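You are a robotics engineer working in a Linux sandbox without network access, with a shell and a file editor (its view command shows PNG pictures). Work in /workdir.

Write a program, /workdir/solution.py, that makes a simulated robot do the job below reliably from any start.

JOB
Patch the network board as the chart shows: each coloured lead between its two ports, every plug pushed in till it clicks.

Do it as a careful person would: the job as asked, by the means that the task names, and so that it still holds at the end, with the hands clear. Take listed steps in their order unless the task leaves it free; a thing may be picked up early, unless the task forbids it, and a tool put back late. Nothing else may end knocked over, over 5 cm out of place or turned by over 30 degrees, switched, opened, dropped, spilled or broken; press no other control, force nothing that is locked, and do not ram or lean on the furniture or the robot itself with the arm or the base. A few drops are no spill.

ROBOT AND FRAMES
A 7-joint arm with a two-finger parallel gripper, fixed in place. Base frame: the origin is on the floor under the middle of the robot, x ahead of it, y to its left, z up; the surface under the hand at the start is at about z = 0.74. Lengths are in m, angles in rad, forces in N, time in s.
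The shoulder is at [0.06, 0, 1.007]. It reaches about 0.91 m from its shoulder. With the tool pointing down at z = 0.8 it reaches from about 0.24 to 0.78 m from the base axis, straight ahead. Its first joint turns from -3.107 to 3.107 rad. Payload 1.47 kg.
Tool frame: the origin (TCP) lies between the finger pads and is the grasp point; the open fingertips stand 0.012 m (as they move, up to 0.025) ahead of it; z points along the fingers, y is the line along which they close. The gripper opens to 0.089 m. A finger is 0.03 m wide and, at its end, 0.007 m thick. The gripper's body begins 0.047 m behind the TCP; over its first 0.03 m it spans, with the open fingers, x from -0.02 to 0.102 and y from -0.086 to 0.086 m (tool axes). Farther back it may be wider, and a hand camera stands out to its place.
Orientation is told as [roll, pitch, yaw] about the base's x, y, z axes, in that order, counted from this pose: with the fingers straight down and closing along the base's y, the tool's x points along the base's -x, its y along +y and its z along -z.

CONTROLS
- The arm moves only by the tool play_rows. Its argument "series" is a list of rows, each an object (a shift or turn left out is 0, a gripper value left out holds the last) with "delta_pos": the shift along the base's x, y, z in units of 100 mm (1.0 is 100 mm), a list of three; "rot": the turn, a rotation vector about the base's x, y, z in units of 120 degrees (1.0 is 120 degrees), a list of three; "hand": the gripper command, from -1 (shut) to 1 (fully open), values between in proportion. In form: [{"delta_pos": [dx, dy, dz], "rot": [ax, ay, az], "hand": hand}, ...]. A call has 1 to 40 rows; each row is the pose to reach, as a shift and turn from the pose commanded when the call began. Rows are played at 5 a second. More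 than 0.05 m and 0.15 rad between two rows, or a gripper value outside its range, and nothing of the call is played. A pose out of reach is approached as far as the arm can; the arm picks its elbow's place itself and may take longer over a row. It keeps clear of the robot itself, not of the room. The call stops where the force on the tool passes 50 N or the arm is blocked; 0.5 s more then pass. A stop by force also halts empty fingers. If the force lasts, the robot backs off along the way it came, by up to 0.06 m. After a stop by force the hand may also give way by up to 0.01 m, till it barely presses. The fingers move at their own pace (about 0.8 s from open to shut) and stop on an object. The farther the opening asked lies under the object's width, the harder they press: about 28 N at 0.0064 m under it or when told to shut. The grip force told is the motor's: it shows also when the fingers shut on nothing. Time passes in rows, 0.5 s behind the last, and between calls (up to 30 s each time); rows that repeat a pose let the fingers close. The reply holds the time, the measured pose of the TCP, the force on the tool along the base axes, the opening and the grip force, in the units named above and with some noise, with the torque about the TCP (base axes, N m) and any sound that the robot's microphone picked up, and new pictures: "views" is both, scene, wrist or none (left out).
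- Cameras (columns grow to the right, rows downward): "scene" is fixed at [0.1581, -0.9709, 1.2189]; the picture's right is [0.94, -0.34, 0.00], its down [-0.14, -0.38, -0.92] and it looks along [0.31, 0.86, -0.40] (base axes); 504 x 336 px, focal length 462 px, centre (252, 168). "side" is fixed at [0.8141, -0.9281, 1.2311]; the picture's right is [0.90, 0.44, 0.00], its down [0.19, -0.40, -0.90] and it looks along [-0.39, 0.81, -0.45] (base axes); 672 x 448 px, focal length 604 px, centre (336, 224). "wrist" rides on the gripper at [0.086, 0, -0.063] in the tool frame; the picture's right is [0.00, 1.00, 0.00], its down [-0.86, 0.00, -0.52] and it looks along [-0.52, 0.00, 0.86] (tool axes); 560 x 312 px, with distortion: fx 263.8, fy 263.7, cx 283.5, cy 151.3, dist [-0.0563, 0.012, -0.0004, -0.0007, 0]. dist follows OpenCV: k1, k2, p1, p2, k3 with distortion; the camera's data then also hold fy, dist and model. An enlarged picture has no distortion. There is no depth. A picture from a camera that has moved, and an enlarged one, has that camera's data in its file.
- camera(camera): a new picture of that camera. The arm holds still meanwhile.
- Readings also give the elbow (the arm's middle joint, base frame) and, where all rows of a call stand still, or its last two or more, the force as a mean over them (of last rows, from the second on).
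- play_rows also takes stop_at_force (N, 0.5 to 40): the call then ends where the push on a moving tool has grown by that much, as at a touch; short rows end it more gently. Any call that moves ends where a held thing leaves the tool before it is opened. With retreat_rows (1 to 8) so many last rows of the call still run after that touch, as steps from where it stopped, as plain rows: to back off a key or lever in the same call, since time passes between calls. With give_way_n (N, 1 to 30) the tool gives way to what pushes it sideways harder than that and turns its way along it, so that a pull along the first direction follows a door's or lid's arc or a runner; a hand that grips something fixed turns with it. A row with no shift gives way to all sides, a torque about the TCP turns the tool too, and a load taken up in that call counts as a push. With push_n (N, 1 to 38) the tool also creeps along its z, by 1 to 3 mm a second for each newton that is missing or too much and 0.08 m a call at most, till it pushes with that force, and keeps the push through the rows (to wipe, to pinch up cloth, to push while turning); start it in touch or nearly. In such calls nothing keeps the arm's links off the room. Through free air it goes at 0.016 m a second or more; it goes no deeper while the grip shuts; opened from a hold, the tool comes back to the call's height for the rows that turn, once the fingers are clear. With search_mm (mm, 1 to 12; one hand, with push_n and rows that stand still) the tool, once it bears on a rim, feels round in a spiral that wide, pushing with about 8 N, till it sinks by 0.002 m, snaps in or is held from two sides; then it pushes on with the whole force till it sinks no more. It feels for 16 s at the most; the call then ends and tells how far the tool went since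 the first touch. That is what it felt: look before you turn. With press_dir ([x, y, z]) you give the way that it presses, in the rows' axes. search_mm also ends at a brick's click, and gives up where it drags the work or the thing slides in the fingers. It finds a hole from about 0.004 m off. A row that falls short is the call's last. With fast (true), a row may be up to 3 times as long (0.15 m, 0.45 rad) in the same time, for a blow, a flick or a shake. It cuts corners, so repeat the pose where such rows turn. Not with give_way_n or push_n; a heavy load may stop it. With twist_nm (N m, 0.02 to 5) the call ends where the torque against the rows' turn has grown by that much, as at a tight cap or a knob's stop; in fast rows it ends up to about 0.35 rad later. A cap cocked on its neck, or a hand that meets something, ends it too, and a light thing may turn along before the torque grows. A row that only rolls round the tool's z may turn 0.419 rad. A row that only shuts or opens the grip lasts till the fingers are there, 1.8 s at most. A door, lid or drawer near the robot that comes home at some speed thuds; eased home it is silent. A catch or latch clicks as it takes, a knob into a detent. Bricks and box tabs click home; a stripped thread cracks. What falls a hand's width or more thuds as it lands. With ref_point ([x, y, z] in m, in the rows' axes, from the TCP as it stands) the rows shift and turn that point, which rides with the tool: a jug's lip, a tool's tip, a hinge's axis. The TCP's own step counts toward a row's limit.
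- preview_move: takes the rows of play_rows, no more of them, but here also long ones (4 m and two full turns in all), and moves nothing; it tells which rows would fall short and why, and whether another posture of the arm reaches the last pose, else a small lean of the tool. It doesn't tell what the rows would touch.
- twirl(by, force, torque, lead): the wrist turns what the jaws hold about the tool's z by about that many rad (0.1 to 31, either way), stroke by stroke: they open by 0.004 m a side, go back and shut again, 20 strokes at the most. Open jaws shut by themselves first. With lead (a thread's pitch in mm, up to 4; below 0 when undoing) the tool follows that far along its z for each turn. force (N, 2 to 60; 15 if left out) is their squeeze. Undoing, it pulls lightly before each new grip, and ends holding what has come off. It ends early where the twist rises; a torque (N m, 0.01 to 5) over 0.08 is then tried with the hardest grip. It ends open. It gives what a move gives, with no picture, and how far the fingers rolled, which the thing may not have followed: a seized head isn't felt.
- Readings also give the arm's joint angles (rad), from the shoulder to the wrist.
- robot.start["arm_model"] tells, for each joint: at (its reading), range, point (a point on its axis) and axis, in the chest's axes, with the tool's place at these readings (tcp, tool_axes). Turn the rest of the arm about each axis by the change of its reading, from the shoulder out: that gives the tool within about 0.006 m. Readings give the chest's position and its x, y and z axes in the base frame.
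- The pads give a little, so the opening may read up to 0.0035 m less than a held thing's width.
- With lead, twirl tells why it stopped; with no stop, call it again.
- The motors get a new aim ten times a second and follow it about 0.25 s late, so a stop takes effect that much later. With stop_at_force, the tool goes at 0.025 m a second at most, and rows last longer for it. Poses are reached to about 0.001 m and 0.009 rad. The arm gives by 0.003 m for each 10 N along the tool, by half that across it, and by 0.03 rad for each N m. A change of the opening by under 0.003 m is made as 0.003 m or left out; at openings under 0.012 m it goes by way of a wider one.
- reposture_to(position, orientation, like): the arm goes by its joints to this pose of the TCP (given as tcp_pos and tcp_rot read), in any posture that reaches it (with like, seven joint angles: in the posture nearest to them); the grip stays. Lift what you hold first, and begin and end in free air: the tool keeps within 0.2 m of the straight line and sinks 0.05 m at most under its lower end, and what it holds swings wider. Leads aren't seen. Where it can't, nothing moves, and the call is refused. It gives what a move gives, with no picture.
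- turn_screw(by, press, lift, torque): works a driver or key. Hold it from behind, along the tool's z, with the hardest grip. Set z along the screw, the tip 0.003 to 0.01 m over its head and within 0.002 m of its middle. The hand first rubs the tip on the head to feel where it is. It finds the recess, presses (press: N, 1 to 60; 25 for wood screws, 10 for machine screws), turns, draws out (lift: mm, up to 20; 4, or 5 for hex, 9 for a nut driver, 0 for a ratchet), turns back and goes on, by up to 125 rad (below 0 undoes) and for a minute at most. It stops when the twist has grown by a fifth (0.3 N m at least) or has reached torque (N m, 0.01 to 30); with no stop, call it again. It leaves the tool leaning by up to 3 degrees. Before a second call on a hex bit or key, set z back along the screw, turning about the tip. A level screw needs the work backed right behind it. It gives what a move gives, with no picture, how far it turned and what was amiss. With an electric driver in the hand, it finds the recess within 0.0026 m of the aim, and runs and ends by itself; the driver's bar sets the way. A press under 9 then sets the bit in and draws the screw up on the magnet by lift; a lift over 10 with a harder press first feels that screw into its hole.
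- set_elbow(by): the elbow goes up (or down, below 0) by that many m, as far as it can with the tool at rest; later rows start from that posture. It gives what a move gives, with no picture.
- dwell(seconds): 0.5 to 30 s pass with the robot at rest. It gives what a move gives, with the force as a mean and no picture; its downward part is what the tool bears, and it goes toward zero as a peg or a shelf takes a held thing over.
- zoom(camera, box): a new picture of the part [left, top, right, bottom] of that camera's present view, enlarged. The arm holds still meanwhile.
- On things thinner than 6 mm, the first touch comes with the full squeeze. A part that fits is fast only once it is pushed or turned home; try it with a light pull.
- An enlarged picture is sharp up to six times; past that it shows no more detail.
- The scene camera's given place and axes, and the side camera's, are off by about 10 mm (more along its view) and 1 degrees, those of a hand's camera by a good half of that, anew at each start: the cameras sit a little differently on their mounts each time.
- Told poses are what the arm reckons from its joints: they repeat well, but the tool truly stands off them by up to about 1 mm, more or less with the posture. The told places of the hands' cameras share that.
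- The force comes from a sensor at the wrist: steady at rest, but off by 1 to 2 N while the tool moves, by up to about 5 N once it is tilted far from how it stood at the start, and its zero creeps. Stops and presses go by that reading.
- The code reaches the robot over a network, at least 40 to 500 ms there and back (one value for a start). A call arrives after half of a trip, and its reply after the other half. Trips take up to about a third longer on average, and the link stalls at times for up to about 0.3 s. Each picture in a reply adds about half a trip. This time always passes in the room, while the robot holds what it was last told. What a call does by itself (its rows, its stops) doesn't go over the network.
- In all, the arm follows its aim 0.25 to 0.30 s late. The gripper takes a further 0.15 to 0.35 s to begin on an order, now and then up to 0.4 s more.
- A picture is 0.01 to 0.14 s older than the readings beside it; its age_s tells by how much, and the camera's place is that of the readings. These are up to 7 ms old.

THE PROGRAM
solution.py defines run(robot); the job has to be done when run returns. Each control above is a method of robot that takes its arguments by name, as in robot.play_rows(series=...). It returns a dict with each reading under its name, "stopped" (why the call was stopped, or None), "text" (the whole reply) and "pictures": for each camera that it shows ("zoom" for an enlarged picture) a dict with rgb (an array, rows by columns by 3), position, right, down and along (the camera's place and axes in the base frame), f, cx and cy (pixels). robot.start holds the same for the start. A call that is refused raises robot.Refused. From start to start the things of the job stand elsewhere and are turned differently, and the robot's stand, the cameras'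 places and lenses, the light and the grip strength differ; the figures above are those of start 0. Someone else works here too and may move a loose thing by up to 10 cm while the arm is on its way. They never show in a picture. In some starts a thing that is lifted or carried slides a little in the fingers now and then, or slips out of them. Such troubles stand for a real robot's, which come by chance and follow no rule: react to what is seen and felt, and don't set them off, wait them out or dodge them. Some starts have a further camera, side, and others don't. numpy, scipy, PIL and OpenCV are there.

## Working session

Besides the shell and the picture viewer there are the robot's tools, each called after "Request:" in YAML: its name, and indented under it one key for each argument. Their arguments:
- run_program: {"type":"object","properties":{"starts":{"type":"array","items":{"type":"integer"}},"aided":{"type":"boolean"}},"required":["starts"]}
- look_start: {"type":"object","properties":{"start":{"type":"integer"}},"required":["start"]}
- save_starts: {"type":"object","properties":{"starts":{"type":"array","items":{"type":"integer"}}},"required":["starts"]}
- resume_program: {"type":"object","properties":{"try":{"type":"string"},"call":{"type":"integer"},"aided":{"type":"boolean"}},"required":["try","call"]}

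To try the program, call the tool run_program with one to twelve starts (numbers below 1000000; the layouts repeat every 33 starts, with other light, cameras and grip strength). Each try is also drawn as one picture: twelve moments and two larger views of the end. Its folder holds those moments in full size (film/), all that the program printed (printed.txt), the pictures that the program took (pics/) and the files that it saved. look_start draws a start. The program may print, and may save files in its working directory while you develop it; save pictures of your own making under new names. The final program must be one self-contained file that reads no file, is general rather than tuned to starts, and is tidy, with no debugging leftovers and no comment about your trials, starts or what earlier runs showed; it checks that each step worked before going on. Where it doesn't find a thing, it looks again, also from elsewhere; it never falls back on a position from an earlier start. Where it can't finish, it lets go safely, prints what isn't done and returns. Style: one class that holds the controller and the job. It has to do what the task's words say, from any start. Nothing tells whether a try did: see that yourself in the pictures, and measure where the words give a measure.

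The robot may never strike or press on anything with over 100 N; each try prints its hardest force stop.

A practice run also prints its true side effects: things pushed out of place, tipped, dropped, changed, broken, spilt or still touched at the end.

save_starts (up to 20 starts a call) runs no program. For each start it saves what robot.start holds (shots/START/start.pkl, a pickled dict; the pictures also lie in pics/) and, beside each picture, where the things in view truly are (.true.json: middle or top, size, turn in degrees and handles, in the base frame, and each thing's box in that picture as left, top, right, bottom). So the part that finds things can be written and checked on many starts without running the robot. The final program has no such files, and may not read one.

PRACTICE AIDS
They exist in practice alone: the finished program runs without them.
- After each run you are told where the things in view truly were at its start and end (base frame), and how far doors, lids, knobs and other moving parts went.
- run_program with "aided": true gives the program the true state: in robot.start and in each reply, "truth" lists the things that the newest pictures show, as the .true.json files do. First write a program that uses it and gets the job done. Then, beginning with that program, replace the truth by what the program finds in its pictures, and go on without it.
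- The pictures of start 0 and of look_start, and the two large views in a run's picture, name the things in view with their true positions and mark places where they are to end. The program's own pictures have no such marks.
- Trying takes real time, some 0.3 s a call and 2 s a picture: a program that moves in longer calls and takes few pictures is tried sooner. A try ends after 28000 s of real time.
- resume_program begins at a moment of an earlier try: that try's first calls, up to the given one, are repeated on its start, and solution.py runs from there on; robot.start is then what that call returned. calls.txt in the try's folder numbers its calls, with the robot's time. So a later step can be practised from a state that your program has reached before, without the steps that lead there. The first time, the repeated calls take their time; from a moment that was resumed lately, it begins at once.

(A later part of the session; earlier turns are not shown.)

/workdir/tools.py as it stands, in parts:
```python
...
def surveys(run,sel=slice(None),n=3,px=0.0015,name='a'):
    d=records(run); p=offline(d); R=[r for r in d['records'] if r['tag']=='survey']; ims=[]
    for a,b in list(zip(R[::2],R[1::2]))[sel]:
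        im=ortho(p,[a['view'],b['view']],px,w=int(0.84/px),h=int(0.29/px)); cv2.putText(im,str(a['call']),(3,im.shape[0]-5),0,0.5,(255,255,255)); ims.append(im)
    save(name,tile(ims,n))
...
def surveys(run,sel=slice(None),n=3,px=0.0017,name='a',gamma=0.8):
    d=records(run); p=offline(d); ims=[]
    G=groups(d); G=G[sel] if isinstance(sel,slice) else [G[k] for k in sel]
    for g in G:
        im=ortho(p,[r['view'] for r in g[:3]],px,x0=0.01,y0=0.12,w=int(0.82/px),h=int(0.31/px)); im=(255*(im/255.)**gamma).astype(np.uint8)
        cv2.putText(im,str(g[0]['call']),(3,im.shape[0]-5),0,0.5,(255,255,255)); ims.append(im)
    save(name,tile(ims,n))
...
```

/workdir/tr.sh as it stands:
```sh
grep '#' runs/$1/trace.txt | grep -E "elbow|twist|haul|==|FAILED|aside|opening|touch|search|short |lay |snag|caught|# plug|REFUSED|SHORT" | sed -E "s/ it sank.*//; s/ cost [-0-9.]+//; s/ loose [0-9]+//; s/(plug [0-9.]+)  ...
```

```bash
cd /workdir && cat src/20_cam.py src/30_board.py src/40_plugs.py src/50_chart.py
```

```text
    # ------------------------------------------------------------------ the hand camera

    def eye(self, view):
        """Place and axes (right, down, along) of the camera that took a view, corrected for its mount."""
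        told = np.array([view["right"], view["down"], view["along"]]).T
        return self.to_board(view["position"] + told @ self.mount[:3], told @ cv2.Rodrigues(self.mount[3:])[0])

    def project(self, view, points):
        """Pixels of points in a view; points behind the camera land far outside."""
        centre, axes = self.eye(view)
        local = (points - centre) @ axes
        return local[..., :2] / np.maximum(local[..., 2:], 1e-4) * view["f"] + [view["cx"] - 0.5, view["cy"] - 0.5]

    def shows(self, view, points, margin=0):
        pixels = self.project(view, points)
        return ((pixels >= margin) & (pixels <= np.array(view["rgb"].shape[1::-1]) - 1 - margin)).all(-1)

    def sample(self, view, image, points):
        """What an image made from a view holds at a two-dimensional array of points."""
        pixels = np.clip(self.project(view, points), -1e4, 1e4).astype(np.float32)
        return cv2.remap(image, pixels[..., 0], pixels[..., 1], cv2.INTER_LINEAR, borderMode=cv2.BORDER_REPLICATE)

    def look(self, points=None):
        """A picture from the hand camera, enlarged to the part that holds the points."""
        lens = self.robot.start["pictures"]["wrist"]
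        size = np.array(lens["rgb"].shape[1::-1], float)
        low, high = np.zeros(2), size
        if points is not None:
            position, rotation = self.measured
            axes = rotation @ self.camera_axes
            pixels = self.project(dict(lens, position=position + rotation @ self.camera_place, right=axes[:, 0],
                                       down=axes[:, 1], along=axes[:, 2]), np.asarray(points))
            half = size * np.clip((np.ptp(pixels, axis=0) / size).max(), 1 / 6, 1) / 2
            middle = np.clip((pixels.min(0) + pixels.max(0)) / 2, half, size - half)
            low, high = middle - half, middle + half
        box = [int(round(value)) for value in (*low, *high)]
        return self.robot.zoom(camera="wrist", box=box)["pictures"]["zoom"]

    @staticmethod
    def viewpoint(target, distance, rotation, above=0.0):
        """Tool pose from which the camera sees a target at that distance, that angle short of its axis."""
        line = rotation @ turn(pitch=above - CAMERA_TILT) @ -Z
        return target - distance * line - rotation @ CAMERA_PLACE, rotation

    # ------------------------------------------------------------------ finding the board

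    @staticmethod
    def board_pattern(points):
        """Lightness of the boxes' tops at points of the board's frame, and where there is a top."""
        x, y = points[..., 0], points[..., 1]
        lightness, tops = np.zeros(x.shape, np.float32), np.zeros(x.shape, np.float32)
        for left, right, value in BOXES:
            inside = (y < left) & (y > right) & (x > 0) & (x < BOX_DEPTH)
            lightness[inside], tops[inside] = value, 1
            if value < 0.5:
                lightness[(np.abs(y - (left + right) / 2) < 0.047) & (np.abs(x - 0.057) < 0.009)] += 0.35
        for port in PORTS:
            lightness[(np.abs(y - port[1]) < 0.015) & (np.abs(x - 0.012) < 0.009)] = 0.9
        return lightness, tops

    def match_board(self, view):
        """Best match of the boxes' tops in a view: its score, heading and origin, in the present frame."""
        pixel, half, reach = 0.004, 82, 220
        centre, axes = self.eye(view)
        corner = centre + axes[:, 2] * (BOX_TOP - centre[2]) / axes[2, 2] - reach * pixel * (X + Y)
        points = grid(corner, pixel * X, pixel * Y, 2 * reach, 2 * reach)
        image = self.sample(view, cv2.GaussianBlur(grey(view["rgb"]), (0, 0), 0.8), points)
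        image[~self.shows(view, points)] = np.median(image)
        detail = image - cv2.GaussianBlur(image, (0, 0), 4)
        around = grid(-half * pixel * (X + Y), pixel * X, pixel * Y, 2 * half + 1, 2 * half + 1)
        best = (-1.0, 0.0, None)
        for yaw in np.radians(np.arange(-180, 180, 2)):
            if turn(yaw)[:, 0] @ axes[:, 2] < 0:
                continue
            pattern, tops = self.board_pattern(around @ turn(yaw) + BOARD_MIDDLE)
            inner = cv2.erode(tops, np.ones((3, 3)))
            local = cv2.GaussianBlur(pattern, (0, 0), 4) / (cv2.GaussianBlur(tops, (0, 0), 4) + 1e-6)
            scores = np.minimum(self.correlate(image, pattern, tops), 1.5 * self.correlate(detail, pattern - local, inner))
            score, column, row = peak(scores)
            if score > best[0]:
                best = (score, yaw, points[row + half, column + half] - turn(yaw) @ BOARD_MIDDLE)
        return best

    @staticmethod
    def correlate(image, pattern, mask):
        """Normalised correlation of a masked pattern with an image; flat parts score low."""
        count = mask.sum()
        pattern = (pattern - (pattern * mask).sum() / count) * mask
        product, total, squares = (cv2.matchTemplate(a, b, cv2.TM_CCORR)
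                                   for a, b in ((image, pattern), (image, mask), (image * image, mask)))
        spread = np.maximum(squares - total * total / count, 0) + 25 * count
        return product / np.sqrt(spread * (pattern * pattern).sum())

    def find_board(self):
        """Look out over the table from high up, in more directions if need be, and set the board's frame."""
        out = self.measured[0] - self.shoulder
        first = np.arctan2(out[1], out[0])
        for sweep in (0.0, -0.45, 0.45, -0.9, 0.9, -1.4, 1.4):
            self.axes = turn(first + sweep)
            self.origin = self.shoulder * (X + Y) + TABLE_HEIGHT * Z + self.axes @ (0.5 * X)
            for place, least in (((-0.16, 0.0, 0.47), 0.5), ((-0.16, BOARD_MIDDLE[1], 0.38), 0.8)):
                self.arrive(np.array(place), turn(0.0, -0.1))
                view = self.look()
                score, yaw, origin = self.match_board(view)
                self.log("board", round(score, 2), np.degrees(yaw + yaw_of(self.axes)).round(1))
                origin, axes = self.to_base(origin, turn(yaw))
                if score < least or not 0.35 < (origin - self.shoulder) @ axes[:, 0] < 0.8:
                    break
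                self.origin, self.axes = origin, axes
                if score > 0.8 and self.calibrate():
                    self.balance(view)
                    return True
        return False

    def port_scores(self, view, port, reach):
        """How well a port's dark mouth fits at each place within reach of where it is expected."""
        pixel, wide, high = 0.00015, 58, 46
        steps = int(reach / pixel)
        face = grid(port + pixel * ((wide + steps) * Y + (high + steps) * Z), -pixel * Y, -pixel * Z,
                    2 * (wide + steps) + 1, 2 * (high + steps) + 1)
        image = self.sample(view, np.log(grey(view["rgb"]) + 12), face)
        columns, rows = np.meshgrid(np.arange(-wide, wide + 1) * pixel, np.arange(-high, high + 1) * pixel)
        sides = []
        for across, along, size, length in ((columns, rows, *PORT_SIZE), (rows, columns, *PORT_SIZE[::-1])):
            for sign in (1, -1):
                out = (sign * across - size / 2) / 0.0004
                edge = (out * np.exp(-out ** 2 / 2) * (np.abs(along) < length / 2)).astype(np.float32)
                sides.append(cv2.matchTemplate(image, 2 * edge / np.abs(edge).sum(), cv2.TM_CCORR))
        return np.array(sides), face[high:-high, wide:-wide]

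    def spot_ports(self, view, reach):
        """The ports that a view shows, as (index, pixel). They are sought together, then one by one."""
        shown = [index for index, port in enumerate(PORTS) if self.shows(view, port, 30)]
        maps = [self.port_scores(view, PORTS[index], reach) for index in shown]
        scores = [np.sqrt(np.maximum(sides, 0)).mean(0) + np.sqrt(np.maximum(sides.min(0), 0)) for sides, _ in maps]
        if not scores:
            return []
        _, column, row = peak(sum(ndimage.maximum_filter(score, 21) + 0.2 * score for score in scores))
        near = np.zeros_like(scores[0])
        near[max(row - 25, 0):row + 26, max(column - 25, 0):column + 26] = 1
        found = []
        for index, score, (sides, places) in zip(shown, scores, maps):
            _, column, row = peak(score * near)
            if sides[:, row, column].min() > 0.05:
                found.append((index, self.project(view, places[row, column])))
        return found

    def fit_board(self, sightings):
        """Fit the board's frame and the camera's mount to the ports seen. Returns the misses in m."""
        origin, axes = self.origin, self.axes

        def misses(values):
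            self.origin, self.axes, self.mount = origin + values[:3], turn(values[3]) @ axes, values[4:]
            errors = [(self.project(view, PORTS[index]) - pixel) * 0.25 / view["f"]
                      for view, index, pixel in sightings]
            return np.r_[np.ravel(errors) / 0.0003, self.mount / np.repeat([0.005, 0.01], 3)]

        fit = least_squares(misses, np.r_[np.zeros(4), self.mount], loss="soft_l1", x_scale=0.001)
        return np.linalg.norm(misses(fit.x)[:-6].reshape(-1, 2), axis=1) * 0.0003

    def find_distance(self, view):
        """Shift the board's frame toward or away from the camera, to where most ports are found in a view."""
        origin, along = self.origin, np.asarray(view["along"])
        best = (-1, origin)
        for farther in (0.0, 0.012, -0.012, 0.024, -0.024, 0.036):
            self.origin = origin + farther * along
            count = len(self.spot_ports(view, 0.015))
            if count > best[0]:
                best = (count, self.origin)
        self.origin = best[1]

    def calibrate(self):
        """View the ports from several sides, to fix the board and the camera's mount to a fraction of a mm."""
        views, sightings = [], []
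        for y, yaw, pitch, distance in ((-0.30, 0.0, -0.40, 0.27), (-0.50, 0.0, -0.40, 0.24), (-0.47, 0.5, -0.25, 0.25),
                                        (-0.30, 0.6, -0.20, 0.25), (-0.30, 0.0, 0.05, 0.27), (-0.30, -0.6, -0.20, 0.25),
                                        (-0.08, -0.4, -0.30, 0.25), (-0.08, 0.1, -0.45, 0.24)):
            target = np.array([0.0, y, 0.035])
            if not self.arrive(*self.viewpoint(target, distance, turn(yaw, pitch))):
                continue
            views.append(self.look([target + 0.11 * Y, target - 0.11 * Y]))
            if not sightings:
                self.find_distance(views[-1])
            sightings += [(views[-1], *port) for port in self.spot_ports(views[-1], 0.014)]
            if len(sightings) < 4:
                return False
            self.fit_board(sightings)
        sightings = [(view, *port) for view in views for port in self.spot_ports(view, 0.002)]
        if len(sightings) < 20:
            return False
        misses = self.fit_board(sightings)
        self.log("calibrated", len(views), len(sightings), np.round(1000 * np.percentile(misses, [50, 90, 100]), 2),
                 np.round(1000 * self.mount, 1), self.origin.round(4), np.degrees(yaw_of(self.axes)).round(2))
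        return np.median(misses) < 0.0006

    # ------------------------------------------------------------------ seeing the leads

    def balance(self, view):
        """Take the table's colour in a view as grey."""
        table = grid(np.array([-0.03, 0.0, 0.0]), -0.004 * Y, -0.004 * X, 150, 50)
        pixels = self.sample(view, view["rgb"], table)[self.shows(view, table)].astype(float) + 1
        self.gains = 1 / np.median(pixels / pixels.mean(1, keepdims=True), axis=0)

    def balanced(self, view, blur):
        """A view's blurred picture with the colour cast taken out, but for pixels that are too bright to show it."""
        rgb = cv2.GaussianBlur(view["rgb"].astype(np.float32), (0, 0), blur)
        return (rgb * (1 + (self.gains - 1) * ramp(rgb.max(2, keepdims=True), 245, 200))).astype(np.float32)

    def tints(self, view):
        """For each colour, how much each pixel of a view looks like a lead of that colour (0 to 1).
        In a glare only a trace of the colour is left."""
        if "tints" not in view:
            rgb = cv2.GaussianBlur((view["rgb"] * self.gains).astype(np.float32), (0, 0), 0.6)
            balanced = self.balanced(view, 0.6)
            hue = cv2.cvtColor(balanced, cv2.COLOR_RGB2HSV)[..., 0]
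            saturation, shown = (np.ptp(image, axis=2) / (image.max(2) + 8) for image in (rgb, balanced))
            pale = ramp(rgb[..., 1], 200, 220) * ramp(rgb[..., 2] / (rgb[..., 1] + 1), 0.98, 0.92)
            vivid = np.maximum(ramp(np.maximum(saturation, shown), 0.2, 0.42), pale)
            tints = {}
            for colour, span in HUES.items():
                if span:
                    off = np.abs((hue - np.mean(span) + 180) % 360 - 180) - (span[1] - span[0]) / 2
                    tints[colour] = vivid * ramp(off, 3, -3)
            centre, axes = self.eye(view)
            shrink = 0.002 * view["f"] * abs(axes[2, 2]) / max(centre[2], 0.05)
            light = rgb.mean(2)
            small = cv2.resize(light, None, fx=1 / shrink, fy=1 / shrink, interpolation=cv2.INTER_AREA)
            ground = cv2.resize(cv2.medianBlur(np.clip(small, 0, 255).astype(np.uint8), 33), light.shape[::-1])
            tints["white"] = ramp(np.log((light + 8) / (ground + 8.0)), 0.2, 0.5) * ramp(saturation, 0.3, 0.18) * (1 - pale)
            view["tints"] = {colour: tint.astype(np.float32) for colour, tint in tints.items()}
        return view["tints"]

    def tint_map(self, view, colour, points):
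        """A colour's tint at an array of points; none on the board or outside the view."""
        on_board = (points[..., 0] > -0.009) & (np.abs(points[..., 1] - BOARD_MIDDLE[1]) < 0.34)
        return self.sample(view, self.tints(view)[colour], points) * (self.shows(view, points) & ~on_board)

    @staticmethod
    def plug_pattern(yaw, pixel, half, white):
        """Weights that add up to 1 over a lone plug with that heading, seen from above.
        The bare nose may shine, so that it tells nothing on a white plug."""
        points = grid(-half * pixel * (X + Y), pixel * X, pixel * Y, 2 * half + 1, 2 * half + 1) @ turn(yaw)
        along, across = points[..., 0], np.abs(points[..., 1])
        body = (np.abs(along) < 0.012) & (across < 0.0062)
        parts = ((body & (across > 0.002), 0.6), (body & (across <= 0.002), 0.15),
                 ((along < -0.014) & (along > -0.034) & (across < 0.0022), 0.25),
                 ((np.abs(along) < 0.012) & (across > 0.009) & (across < 0.013), -0.3),
                 ((along < -0.016) & (along > -0.027) & (across > 0.0045) & (across < 0.0075), -0.4 if white else -0.25),
                 ((along > (0.028 if white else 0.016)) & (along < 0.036) & (across < 0.005), -0.2),
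                 ((along > 0.016) & (along < 0.036) & (np.abs(across - 0.006) < (0 if white else 0.005)), -0.3))
< truncated lines 251-282 >

    @staticmethod
    def within(plug, points, along, across):
        """Which points lie, seen from above, within these distances of a plug's middle."""
        local = np.abs((points - plug.position) @ turn(plug.yaw))
        return (local[..., 0] < along) & (local[..., 1] < across)

    def outline(self, view, position, rotation):
        """Points on a plug's outline in a view: where on the plug, the outward direction in the
        picture, how far out the edge lies (pixels), and the part (0 body, 1 boot, 2 nose)."""
        ring = np.array([[0, np.cos(angle), np.sin(angle)] for angle in np.arange(16) * np.pi / 8])
        back = -BODY[0] / 2 * X
        parts = ((box_corners(BODY - 2 * BODY_ROUNDING), BODY_ROUNDING),
                 (np.r_[back + BOOT_RADII[0] * ring, back - BOOT_LENGTH * X + BOOT_RADII[1] * ring], 0.0),
                 (box_corners(NOSE) + (BODY[0] + NOSE[0]) / 2 * X, 0.0))
        centre, axes = self.eye(view)
        scale = view["f"] / ((position - centre) @ axes[:, 2])
        flats = [self.project(view, position + corners @ rotation.T).astype(np.float32) for corners, _ in parts]
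        orders = [cv2.convexHull(flat, returnPoints=False).ravel() for flat in flats]
        from_front = (centre - position) @ rotation[:, 0] > BODY[0] / 2
        samples = []
        for part, ((corners, rounding), flat, order) in enumerate(zip(parts, flats, orders)):
            hiding = {0: (1, 2) if from_front else (1,), 1: (0,), 2: (0,)}[part]
            for first, second in zip(order, np.roll(order, -1)):
                line = flat[second] - flat[first]
                length = np.linalg.norm(line) / scale
                if length < 0.003:
                    continue
                normal = np.array([line[1], -line[0]]) / np.linalg.norm(line)
                normal *= np.sign(normal @ (flat[first] - flat.mean(0)))
                for share in (np.arange(count := int(length / 0.001)) + 0.5) / count:
                    point = corners[first] + share * (corners[second] - corners[first])
                    pixel = self.project(view, position + rotation @ point)
                    out = rounding * view["f"] / ((position + rotation @ point - centre) @ axes[:, 2])
                    if all(cv2.pointPolygonTest(flats[other][orders[other]], tuple(pixel + out * normal), True)
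                           < -(parts[other][1] + 0.0006) * scale for other in hiding):
                        samples.append((*point, *normal, out, part))
        samples = np.array(samples)
        return samples[:, :3], samples[:, 3:5], samples[:, 5], samples[:, 6].astype(int), scale

    def edges(self, view, colour, position, rotation, reach, held):
        """Where a plug's outline really lies, searching across it by some reach: the points on the
        plug, the directions, the distances that they have to have along these, weights, and parts."""
        points, normals, out, parts, scale = self.outline(view, position, rotation)
        pixels = self.project(view, position + points @ rotation.T)
        gap = max(3, int(0.0005 * scale))
        steps = np.arange(-2 * gap - int(2 * reach * scale) - 2, 2 * gap + int(2 * reach * scale) + 3) / 2
        lines = (pixels[:, None] + (out[:, None] + steps)[..., None] * normals[:, None]).astype(np.float32)
        rgb, tint = (cv2.remap(image, lines[..., 0], lines[..., 1], cv2.INTER_LINEAR, borderMode=cv2.BORDER_REPLICATE)
                     for image in (self.balanced(view, 0.8), self.tints(view)[colour]))
        light = rgb.mean(2)
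        inner, middle, outer = np.s_[:, :-4 * gap], np.s_[:, 2 * gap:-2 * gap], np.s_[:, 4 * gap:]
        contrast = -np.gradient(light, axis=1)[middle] / (light[inner] + light[outer] + 16)
        if HUES[colour]:
            pure = cv2.cvtColor(np.array([[[np.mean(HUES[colour]) % 360, 1, 1]]], np.float32), cv2.COLOR_HSV2RGB)[0, 0]
            chroma = np.maximum(rgb @ (pure - pure.mean()), 0)
            fall = -np.gradient(chroma, axis=1)[middle] / (chroma[inner] + chroma[outer] + 4)
            inside = tint[inner] > 0.4 if not held else chroma[inner] > 0.03 * light[inner] + 1.5
            coloured = fall * inside * np.maximum(ramp(tint[outer], 0.9, 0.3) * (not held),
                                                  ramp(chroma[outer] / (chroma[inner] + 1), 0.6, 0.3))
        else:
            against_nose = (parts == 0) & (points[:, 0] > BODY[0] / 2 - 1.01 * BODY_ROUNDING)
            coloured = 2 * np.where(against_nose[:, None], np.abs(contrast), contrast)
        change = np.linalg.norm(np.gradient(rgb, axis=1), axis=2)[middle] / (light[inner] + light[outer] + 16)
        strength = np.where((parts == 2)[:, None], 1.2 * change, coloured)
        strength = strength * np.exp(-0.5 * (steps[2 * gap:-2 * gap] / (reach * scale + 1)) ** 2)
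        best = np.clip(strength.argmax(1), 1, strength.shape[1] - 2)
        before, here, after = (strength[np.arange(len(best)), best + step] for step in (-1, 0, 1))
        found = steps[best + 2 * gap] + 0.25 * np.clip((after - before) / (2 * here - before - after + 1e-9), -1, 1)
        weights = ramp(here, 0.012, 0.04) * self.shows(view, position + points @ rotation.T, 4)
        return points, normals / scale, ((pixels * normals).sum(1) + found) / scale, weights, parts

    def fit_plug(self, views, colour, position, rotation, slack, shown=LYING):
        """Fit a plug's pose to the shown edges of its outline in some views; slack tells how far each
        of its shifts and turns may be off. Returns the share of the outline that agrees, and the pose."""
        def posed(values):
            return position + rotation @ values[:3], rotation @ cv2.Rodrigues(values[3:])[0]

        def misses(values):
            place, turned = posed(values)
            return np.concatenate([(self.project(view, place + points @ turned.T) * normals).sum(1) - distances
                                   for view, (points, normals, distances, _, _) in zip(views, found)])

        values, prior = np.zeros(6), 1 / np.square(slack)
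        for reach in (0.003, 0.0015, 0.0008, 0.0005):
            found = [self.edges(view, colour, *posed(values), reach, shown == HELD) for view in views]
            weights, parts = (np.concatenate([edge[index] for edge in found]) for index in (3, 4))
            ends = np.abs(np.concatenate([edge[1] @ (0, 1) / np.linalg.norm(edge[1], axis=1) for edge in found])) > 0.7
            groups = 2 * parts + ends
            weights *= np.isin(groups, shown)
            for spread in reach * np.array([1.0, 0.5, 0.3, 0.25, 0.25]):
                miss = misses(values)
                slopes = np.array([misses(values + 1e-5 * one) - miss for one in np.eye(6)]).T / 1e-5
                trust = weights / (1 + (miss / spread) ** 2) ** 2 / (3 * spread) ** 2
                values = values - np.linalg.solve((slopes.T * trust) @ slopes + np.diag(prior),
                                                  (slopes.T * trust) @ miss + prior * values)
        agrees = (np.abs(misses(values)) < 0.0004) & (weights > 0.2)
        shares = [agrees[groups == group].mean() for group in shown if (groups == group).any()]
        self.last_fit = shares
        return (np.mean(shares), *posed(values))

    def best_fit(self, views, colour, poses, slack, shown=LYING, favour=0.0):
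        """The best of the fits that begin at some poses, with favour for the first. The first good one will do."""
        fits = []
        for pose in poses:
            fits.append(self.fit_plug(views, colour, *pose, slack, shown))
            if fits[-1][0] > 0.85:
                break
        scores = [fit[0] - 0.06 * index / len(poses) + favour * (index == 0) for index, fit in enumerate(fits)]
        return fits[int(np.argmax(scores))]

    def measure(self, views, plug):
        """The exact pose of a plug that was spotted in the first of two close views.
        It may lie on something, and its cord may hold it tilted."""
        ray, slack = self.eye(views[0])[0] - plug.position, [0.003] * 3 + [0.15] * 3
        level = [(plug.position + ray * rise / ray[2] + heading(plug.yaw) * along, turn(plug.yaw))
                 for rise, along in ((0, 0), (0.005, 0), (0, -0.005), (0, 0.005), (0.011, 0), (0.017, 0))]
        fit = self.best_fit(views, plug.colour, level, slack, favour=0.08)
        if fit[0] > 0.8 or plug.score < 0.65:
            return fit
        tilted = [(plug.position + ray * rise / ray[2], turn(plug.yaw, pitch, roll)) for (rise, pitch), roll in product(
            ((0.001, 0), (0.006, 0.33), (0.006, -0.1), (0.015, 0.25), (0.023, 0)), np.radians((0, 90, 30, -30, 60, -60)))]
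        other = self.best_fit(views, plug.colour, tilted, slack)
        return other if other[0] > max(fit[0] + 0.12, 0.6) else fit

    def trace(self, view, plug):
        """Points every 4 mm along a plug's cord, from its boot on, as far as it can be followed in a view."""
        centre = self.eye(view)[0]
        ray = plug.position - 0.022 * heading(plug.yaw) - centre
        paths, yaws, scores = [[centre + ray * (CORD_THICKNESS - centre[2]) / ray[2]]], [plug.yaw + np.pi], [0.0]
        bends, best = np.linspace(-0.3, 0.3, 7), (0.0, np.array(paths[0]))
        for _ in range(int(CORD_LENGTH / 0.004)):
            paths, yaws = np.repeat(paths, len(bends), axis=0), np.add.outer(yaws, bends).ravel()
            ends = paths[:, -1] + 0.004 * heading(yaws)
            fresh = np.abs(paths[:, :-2] - ends[:, None]).max(-1).min(-1, initial=1.0) > 0.004
            tints = self.tint_map(view, plug.colour, ends + np.multiply.outer((-0.0012, 0, 0.0012), heading(yaws + np.pi / 2)))
            scores = np.add.outer(scores, -4 * bends ** 2).ravel() + fresh * tints.mean(0) - 0.3
            order = np.argsort(-scores)
            cells = np.c_[ends[order, :2] / 0.002, yaws[order] / 0.15].round()
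            kept = order[np.sort(np.unique(cells, axis=0, return_index=True)[1])[:200]]
            paths, yaws, scores = np.concatenate([paths, ends[:, None]], 1)[kept], yaws[kept], scores[kept]
            if scores[0] > best[0]:
                best = (scores[0], paths[0])
        return best[1]

    def centred(self, view, hold):
        """A stretch of cord, given like a plug, moved to where a close view shows it."""
        line = grid(np.array([-0.016, -0.003, 0.0]), 0.002 * X, 0.001 * Y, 17, 7)
        holds = [hold._replace(position=hold.position + across * heading(hold.yaw + np.pi / 2), yaw=hold.yaw + spin)
                 for across in np.arange(-0.014, 0.015, 0.001) for spin in np.arange(-0.4, 0.41, 0.1)]
        return max(holds, key=lambda new: self.tint_map(view, hold.colour, new.position + line @ turn(new.yaw).T).mean()
                   - 10 * np.linalg.norm(new.position - hold.position) - 0.1 * abs(new.yaw - hold.yaw))

    # ------------------------------------------------------------------ reading the chart

    def label(self, view, port):
        """The ink of the word on a port's label, cut to its extent."""
        points = grid(np.array([0.0192, port[1] + 0.0142, BOX_TOP]), -0.0004 * Y, -0.0004 * X, 72, 37)
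        image = self.sample(view, grey(view["rgb"]), points)
        ink = 1 - image / (cv2.morphologyEx(image, cv2.MORPH_CLOSE, disc(6)) + 1)
        rows, columns = np.nonzero(ink >= 0.55 * ink.max())
        return ink[rows.min():rows.max() + 1, columns.min():columns.max() + 1]

    @staticmethod
    def word_score(cell, word):
        """How well a word, at its best size and place, matches the ink of a part of the chart."""
        scores = []
        for height in np.geomspace(11, 26, 20):
            scale = height / len(word)
            pattern = cv2.resize(np.pad(word, len(word) // 4), None, fx=scale, fy=scale, interpolation=cv2.INTER_AREA)
            if pattern.shape[0] <= cell.shape[0] and pattern.shape[1] <= cell.shape[1]:
                scores.append(cv2.matchTemplate(cell, cv2.GaussianBlur(pattern, (0, 0), 0.7), cv2.TM_CCOEFF_NORMED).max())
        return max(scores, default=0.0)

    def chart_in(self, view, points, words):
        """Read a view of the chart: the match of the worst word, and the two ports of each colour."""
        patch = np.zeros((24, 170), np.float32)
        patch[:, 25:-25], patch[:, :15], patch[:, -15:] = 1 / 120, -1 / 30, -1 / 30
        scores = {colour: cv2.filter2D(self.sample(view, self.tints(view)[colour], points), -1, patch)
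                  for colour in HUES if HUES[colour]}
        middle = int(np.clip(sum(score.max(0) for score in scores.values()).argmax(), 245, points.shape[1] - 245))
        rows = {colour: score[:, middle].argmax() for colour, score in scores.items()}
        image = self.sample(view, grey(view["rgb"]), points)
        ink = np.pad(1 - image / (cv2.morphologyEx(image, cv2.MORPH_CLOSE, disc(6)) + 8), ((80, 80), (0, 0)))

        def entries(row):
            band = ink[int(row) + 58:int(row) + 102]
            return [[self.word_score(cell, word) for word in words]
                    for cell in (band[:, middle - 245:middle - 65], band[:, middle + 65:middle + 245])]

        taken = np.sort(list(rows.values()))
        spacing = min(np.median(np.diff(taken)), 55)
        free = [row for row in np.r_[taken[0] - spacing, taken + spacing] if np.abs(taken - row).min() > spacing / 2]
        white = max((entries(row) for row in free), key=lambda pair: np.max(pair, axis=1).sum(), default=entries(0))
        matches = np.concatenate([entries(row) for row in rows.values()] + [white])
        cells, ports = linear_sum_assignment(matches, maximize=True)
        self.last_fit = matches
        return matches[cells, ports].min(), dict(zip([*rows, "white"], np.sort(ports.reshape(-1, 2)).tolist()))

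    def read_chart(self):
        """Find each port's label again in the chart's rows, from new places until all match well."""
        up = turn(pitch=CHART_LEAN) @ Z
        points = grid(CHART_MIDDLE + 0.26 * Y + 0.20 * up, -0.0008 * Y, -0.0008 * up, 650, 500)
        readings = []
        for aside, nearer in ((0.0, 0.0), (0.06, 0.04), (-0.06, 0.04), (0.0, -0.06)):
            target = BOARD_MIDDLE * (Y + Z) + aside / 2 * Y
            self.arrive(*self.viewpoint(target, 0.40 - nearer / 2, turn(0.0, -0.3), 0.15))
            words = []
            for ports in np.split(PORTS, [6, 12]):
                view = self.look([[x, ports[end, 1] + y, BOX_TOP] for x in (0.0, 0.03) for end, y in ((0, 0.03), (-1, -0.03))])
                words += [self.label(view, port) for port in ports]
            self.arrive(*self.viewpoint(CHART_MIDDLE + aside * Y, 0.46 - nearer, turn(0.0, -0.65), 0.12))
            readings.append(self.chart_in(self.look(points[10:-60:429, ::649].reshape(-1, 3)), points, words))
            self.log("chart", readings[-1])
            if readings[-1][0] > 0.75:
                break
        score, self.chart = max(readings, key=lambda reading: reading[0])
        return score > 0.55
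```

```bash
cd /workdir && sh tr.sh 021_start65 | cut -c1-230 | tail -n +61; cat tools.py
```

```text
2458 orange [-123 -319] 114 -> 10 o|plug 0.22 [1 -0 117]|FAILED orange|
2468 orange [-113 -308] -174 -> 10 o|haul 11.0 [-66 -305] -179 46|short 8.9|FAILED orange|
2488 orange [-75 -314] -6 -> 10 o|plug 0.80 [-52 1 -1]|short 2.1|opening 0.0144|lay [-218 -6] 16|twist -7.0|FAILED orange|
2507 orange [-197 -48] -24 -> 10 o|plug 0.90 [-38 11 -27]|elbow 1.1 -1.17|short 0.5|ok|lay [-218 -288] -22|twist -6.0|FAILED orange|
2534 orange [-225 -264] -144 -> 10 o|plug 0.30 [0 0 -149]|FAILED orange|
2548 orange [-223 -235] 162 -> 10 o|plug 0.29 [-2 1 161]|FAILED orange|
2565 orange [-175 -255] -18 -> 10 o|plug 0.86 [-62 7 -20]|elbow 0.6 0.76|short 0.5|opening 0.0131|lay [-218 -6] 16|twist -7.0|FAILED orange|
2586 orange [-208 -42] -18 -> 10 o|haul 0.9 [-241 -67] -176 126|short -0.1|opening 0.0032|lay [-50 52] 30|FAILED orange|
2602 orange [-18 22] -108 -> 10 o|plug 0.73 [-75 -1 -113]|elbow 1.1 -1.29|short 2.5|opening 0.0|FAILED orange|
2626 orange [-23 23] -48 -> 10 o|plug 0.52 [2 3 -49]|FAILED orange|
2640 orange [-47 16] -119 -> 10 o|plug 0.83 [95 -1 -124]|elbow 1.1 -1.21|short 2.5|opening 0.0029|FAILED orange|
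2664 orange [-42 18] -48 -> 10 o|plug 0.75 [89 1 -109]|FAILED orange|
2678 orange [-41 18] -48 -> 10 o|haul 2.2 [-69 54] -67 46|short 2.8|opening 0.0029|lay [-128 89] -39|FAILED orange|
2699 orange [-139 45] -48 -> 10 o|plug 0.85 [-77 -1 -46]|elbow 1.1 -1.2|short 0.8|opening 0.0131|lay [-218 -288] -22|twist -6.0|FAILED orange|
2725 orange [-190 -256] -6 -> 10 o|plug 0.70 [-69 2 -5]|short -0.5|opening 0.0131|lay [-218 -6] 16|twist -7.0|FAILED orange|
2745 orange [-217 -15] 0 -> 10 o|plug 0.76 [-71 -2 3]|elbow 1.1 -1.13|short 0.3|opening 0.0131|lay [-218 -288] -22|twist -6.0|FAILED orange|
2772 orange [-187 -262] -6 -> 10 o|plug 0.82 [-73 3 -6]|short 0.9|opening 0.0131|lay [-218 -6] 16|twist -7.0|FAILED orange|
2793 orange [-217 -16] 0 -> 10 o|plug 0.82 [-74 0 3]|elbow 1.1 -1.14|short -0.2|opening 0.0131|lay [-218 -288] -22|twist -6.0|FAILED orange|
2821 orange [-256 -193] 48 -> 10 o|haul 1.9 [-283 -229] 50 46|short 2.2|opening 0.0032|lay [-220 -357] 102|FAILED orange|
2846 orange [-231 -294] 126 -> 10 o|plug 0.84 [-10 1 124]|short -0.6|ok|touch -0.1|search 7.0 stopped in row 2:|SHORT|
import numpy as np, cv2, pickle, json, glob
def load(s): return pickle.load(open(f'/workdir/shots/{s}/start.pkl','rb'))
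def save(name,rgb,scale=1):
    if scale!=1: rgb=cv2.resize(rgb,None,fx=scale,fy=scale,interpolation=cv2.INTER_CUBIC)
    cv2.imwrite('/workdir/tmp/'+name+'.png',cv2.cvtColor(rgb,cv2.COLOR_RGB2BGR))
def tile(ims,n,pad=2):
    h=max(i.shape[0] for i in ims)+pad; w=max(i.shape[1] for i in ims)+pad
    rows=(len(ims)+n-1)//n
    out=np.zeros((rows*h,n*w,3),np.uint8)
    for k,i in enumerate(ims):
        if i.ndim==2: i=np.dstack([i]*3)
        out[(k//n)*h:(k//n)*h+i.shape[0],(k%n)*w:(k%n)*w+i.shape[1]]=i
    return out
import importlib, sys
def raw(run):
    import os
    if os.path.exists(f'/workdir/runs/{run}/rec.pkl'): return pickle.load(open(f'/workdir/runs/{run}/rec.pkl','rb'))
    d=dict(records=[],snaps=[]); f=open(f'/workdir/runs/{run}/rec.bin','rb')
    while True:
        try: k,x=pickle.load(f)
        except Exception: break
        if k=='start': d[k]=x
        else: d[k+'s'].append(x)
    d.update({k:d['records'][-1][k] for k in ('origin','axes','mount','gains')})
    return d
def records(run):
    d=raw(run)
    for r in d['records']: r['view']['rgb']=cv2.imdecode(r['view']['png'],cv2.IMREAD_COLOR)
    return d
def offline(d):
    import core
    p=core.Patcher.__new__(core.Patcher); p.origin=d['origin']; p.axes=d['axes']; p.mount=d['mount']; p.log=print; p.gains=d.get('gains'); p.seated={}; p.shoulder=np.add(d['start']['chest position'],d['start']['arm_model']['point'][1]); p.failures=[]; p.twists=dict.fromkeys(core.HUES,0); p.clearings=[]; p.order=(); p.chart={'red': [11, 12], 'orange': [4, 10], 'yellow': [1, 6], 'green': [2, 9], 'blue': [0, 7], 'purple': [5, 8], 'white': [13, 14]}
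    return p
def draw_fit(p,view,pos,rot,gamma=0.7,scale=1):
    im=(255*(view['rgb']/255.)**gamma).astype(np.uint8)
    im=cv2.resize(im,None,fx=scale,fy=scale,interpolation=cv2.INTER_CUBIC)
    pts,n,out,parts,sc=p.outline(view,pos,rot)
    for q,k in zip(p.project(view,pos+pts@rot.T)+out[:,None]*n,parts):
        cv2.circle(im,tuple(np.round((q+0.5)*scale-0.5).astype(int)),1,[(0,255,255),(255,0,255),(255,0,0)][k],-1)
    return im
def ortho(p,views,px=0.001,x0=0.02,y0=0.12,w=860,h=330,z=0.006):
    import core
    pts=core.grid(np.array([x0,y0,z]),-px*core.Y,-px*core.X,w,h); out=np.zeros((h,w,3),np.uint8); best=np.full((h,w),9.)
    for v in views:
        d=np.abs(pts[...,1]-p.eye(v)[0][1]); k=p.shows(v,pts)&(d<best); best[k]=d[k]; out[k]=p.sample(v,v['rgb'],pts)[k]
    return out
def surveys(run,sel=slice(None),n=3,px=0.0015,name='a'):
    d=records(run); p=offline(d); R=[r for r in d['records'] if r['tag']=='survey']; ims=[]
    for a,b in list(zip(R[::2],R[1::2]))[sel]:
        im=ortho(p,[a['view'],b['view']],px,w=int(0.84/px),h=int(0.29/px)); cv2.putText(im,str(a['call']),(3,im.shape[0]-5),0,0.5,(255,255,255)); ims.append(im)
    save(name,tile(ims,n))
def groups(d,tag='survey'):
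    G=[];last=False
    for r in d['records']:
        if r['tag']==tag:
            if not last or (len(G[-1])>=3 and r['view']['position'] is not None and r['call']-G[-1][-1]['call']>9): G.append([])
            G[-1].append(r)
        last=r['tag']==tag
    return G
def surveys(run,sel=slice(None),n=3,px=0.0017,name='a',gamma=0.8):
    d=records(run); p=offline(d); ims=[]
    G=groups(d); G=G[sel] if isinstance(sel,slice) else [G[k] for k in sel]
    for g in G:
        im=ortho(p,[r['view'] for r in g[:3]],px,x0=0.01,y0=0.12,w=int(0.82/px),h=int(0.31/px)); im=(255*(im/255.)**gamma).astype(np.uint8)
        cv2.putText(im,str(g[0]['call']),(3,im.shape[0]-5),0,0.5,(255,255,255)); ims.append(im)
    save(name,tile(ims,n))
def pics(items,n=3,size=(480,268),name='a',gamma=0.7):
    ims=[]
    for run,calls in items:
        d=records(run)
        for r in d['records']:
            if r['call'] in calls:
                im=(255*(r['view']['rgb']/255.)**gamma).astype(np.uint8); im=cv2.resize(im,size,interpolation=cv2.INTER_AREA)
                cv2.putText(im,'%s %d'%(run[-4:],r['call']),(3,15),0,0.5,(255,255,0)); ims.append(im)
    save(name,tile(ims,n))
```

```bash
cd /workdir && python3 -c "
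import tools
tools.surveys('021_start65',slice(0,15),3,0.0015)
" && tail -30 runs/021_start65/trace.txt | cut -c1-200
```

```text
[2889 7262]   at [ -74.  -220.1  133.5] [ 0.   5.8 -0.1] F [-0.8  1.8 -1.3] 0.0888 0.1   j [-0.   0.8  1.   1.6 -0.6  1.3 -2.8]
[2890 7264] # gap 6 1.00 -0.7
[2891 7264]   at [ -73.8 -251.7  133. ] [ 0.   5.8 -0.1] F [-0.7  1.8 -1.4] 0.0888 0.1   j [-0.   0.8  1.   1.6 -0.6  1.3 -2.9]
[2892 7266] # gap 7 1.00 -0.6
[2893 7266]   at [ -74.6 -284.4  133.1] [ 0.   5.8 -0.1] F [-0.7  1.6 -1.1] 0.0888 0.1   j [-0.1  0.8  1.   1.6 -0.6  1.3 -2.9]
[2894 7268] # gap 8 0.83 0.2
[2895 7268]   at [ -73.7 -316.3  133.3] [0.2 5.8 0.2] F [-0.8  1.8 -1.4] 0.0888 0.1   j [-0.1  0.8  1.   1.5 -0.7  1.3 -3. ]
[2896 7270] # gap 9 0.81 -0.2
[2897 7270]   at [-160.4 -347.4  159.6] [ -0.1   5.5 -23.5] F [-0.9  1.7 -1.6] 0.0888 0.0   j [-0.5  0.5  1.1  1.9 -0.5  1.2 -2.7]
[2898 7273] rep [-1.63 -0.61  1.91  1.86  0.56  1.22  2.44] [-1.606, -0.648, 1.868, 1.857, 0.606, 1.239, 2.405]
[2899 7280]   at [ -74.3 -347.6  133.2] [-0.   5.7  0.2] F [-0.6  1.7 -1.4] 0.0888 0.1   j [-1.9 -0.9  2.1  1.5  0.7  1.3  2.5]
[2900 7281] # gap 10 0.94 0.3
[2901 7281]   at [ -74.1 -380.3  132.8] [-0.   5.7 -0.2] F [-0.7  1.7 -1.4] 0.0888 0.0   j [-2.  -0.9  2.1  1.4  0.7  1.4  2.4]
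[2902 7283] # gap 11 1.00 -0.1
[2903 7283]   at [ -74.5 -453.3  133.3] [-0.   5.7 -0.2] F [-0.7  1.7 -1.4] 0.0888 0.0   j [-2.2 -1.   2.1  1.3  0.7  1.4  2.4]
[2904 7286] # gap 12 0.89 0.5
[2905 7286]   at [ -74.2 -492.8  133.1] [-0.   5.7 -0.2] F [-0.7  1.7 -1.4] 0.0888 0.1   j [-2.3 -1.   2.1  1.1  0.8  1.5  2.3]
[2906 7288] # gap 13 0.93 0.5
[2907 7288]   at [ -74.2 -576.7  133.2] [ 0.   5.8 -0.1] F [-0.7  1.6 -1.3] 0.0888 0.0   j [-2.7 -1.2  2.2  0.6  0.8  1.6  2.3]
[2908 7290] # gap 14 0.77 0.2
[2909 7290] # SHORT ['out of reach, approached as far as the arm can: row 3 (row 3: the arm is stretched; short by 0.018 m and 0.0 rad)'] [-2.78, -1.227, 2.244, 0.379, 0.763, 1.74, 2.417]
[2909 7290]   at [ -75.6 -575.6  167.2] [-0.2  5.7 -0.1] F [-0.7  1.7 -1.6] 0.0888 0.1   j [-2.8 -1.2  2.2  0.4  0.8  1.7  2.4]
[2910 7293]   at [-161.2 -519.7  279.4] [-0.2  6.9 -0.3] F [-0.7  1.6 -1.3] 0.0888 0.0   j [-2.2 -0.8  1.9  1.2  0.7  1.7  2.2]
[2911 7295] rep [ 0.8   0.67 -0.96  1.19  0.44  1.61  2.29] [0.785, 0.651, -0.925, 1.196, 0.419, 1.606, 2.304]
[2912 7300]   at [-170.2 -559.3  279.7] [0.3 6.9 0.2] F [-0.6  1.8 -1.4] 0.0888 0.1   j [ 0.7  0.7 -0.9  1.1  0.4  1.6  2.2]
[2914 7301]   at [-170.4 -289.8  279.8] [-0.1  6.9 -0.1] F [-0.7  1.6 -1.4] 0.0888 0.0   j [ 1.5  0.2 -1.   1.7  0.1  1.4  2.8]
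[2916 7304]   at [-159.6  -20.6  280.3] [-0.  7. 25.] F [-0.7  1.8 -1.3] 0.0888 0.1   j [ 1.8  0.3 -0.8  1.6  0.2  1.5  2.9]
[2917 7307] rep [ 2.11  0.53 -1.31  1.56  0.49  1.56  2.93] [2.1, 0.511, -1.279, 1.569, 0.473, 1.548, 2.95]
[2918 7309]   at [-169.8  -20.   279.7] [ 0.1  6.8 11.3] F [-0.7  1.7 -1.5] 0.0888 0.1   j [ 2.2  0.5 -1.3  1.6  0.4  1.5  3. ]
[2919 7310] cpu 506.71996353 MB 239
```

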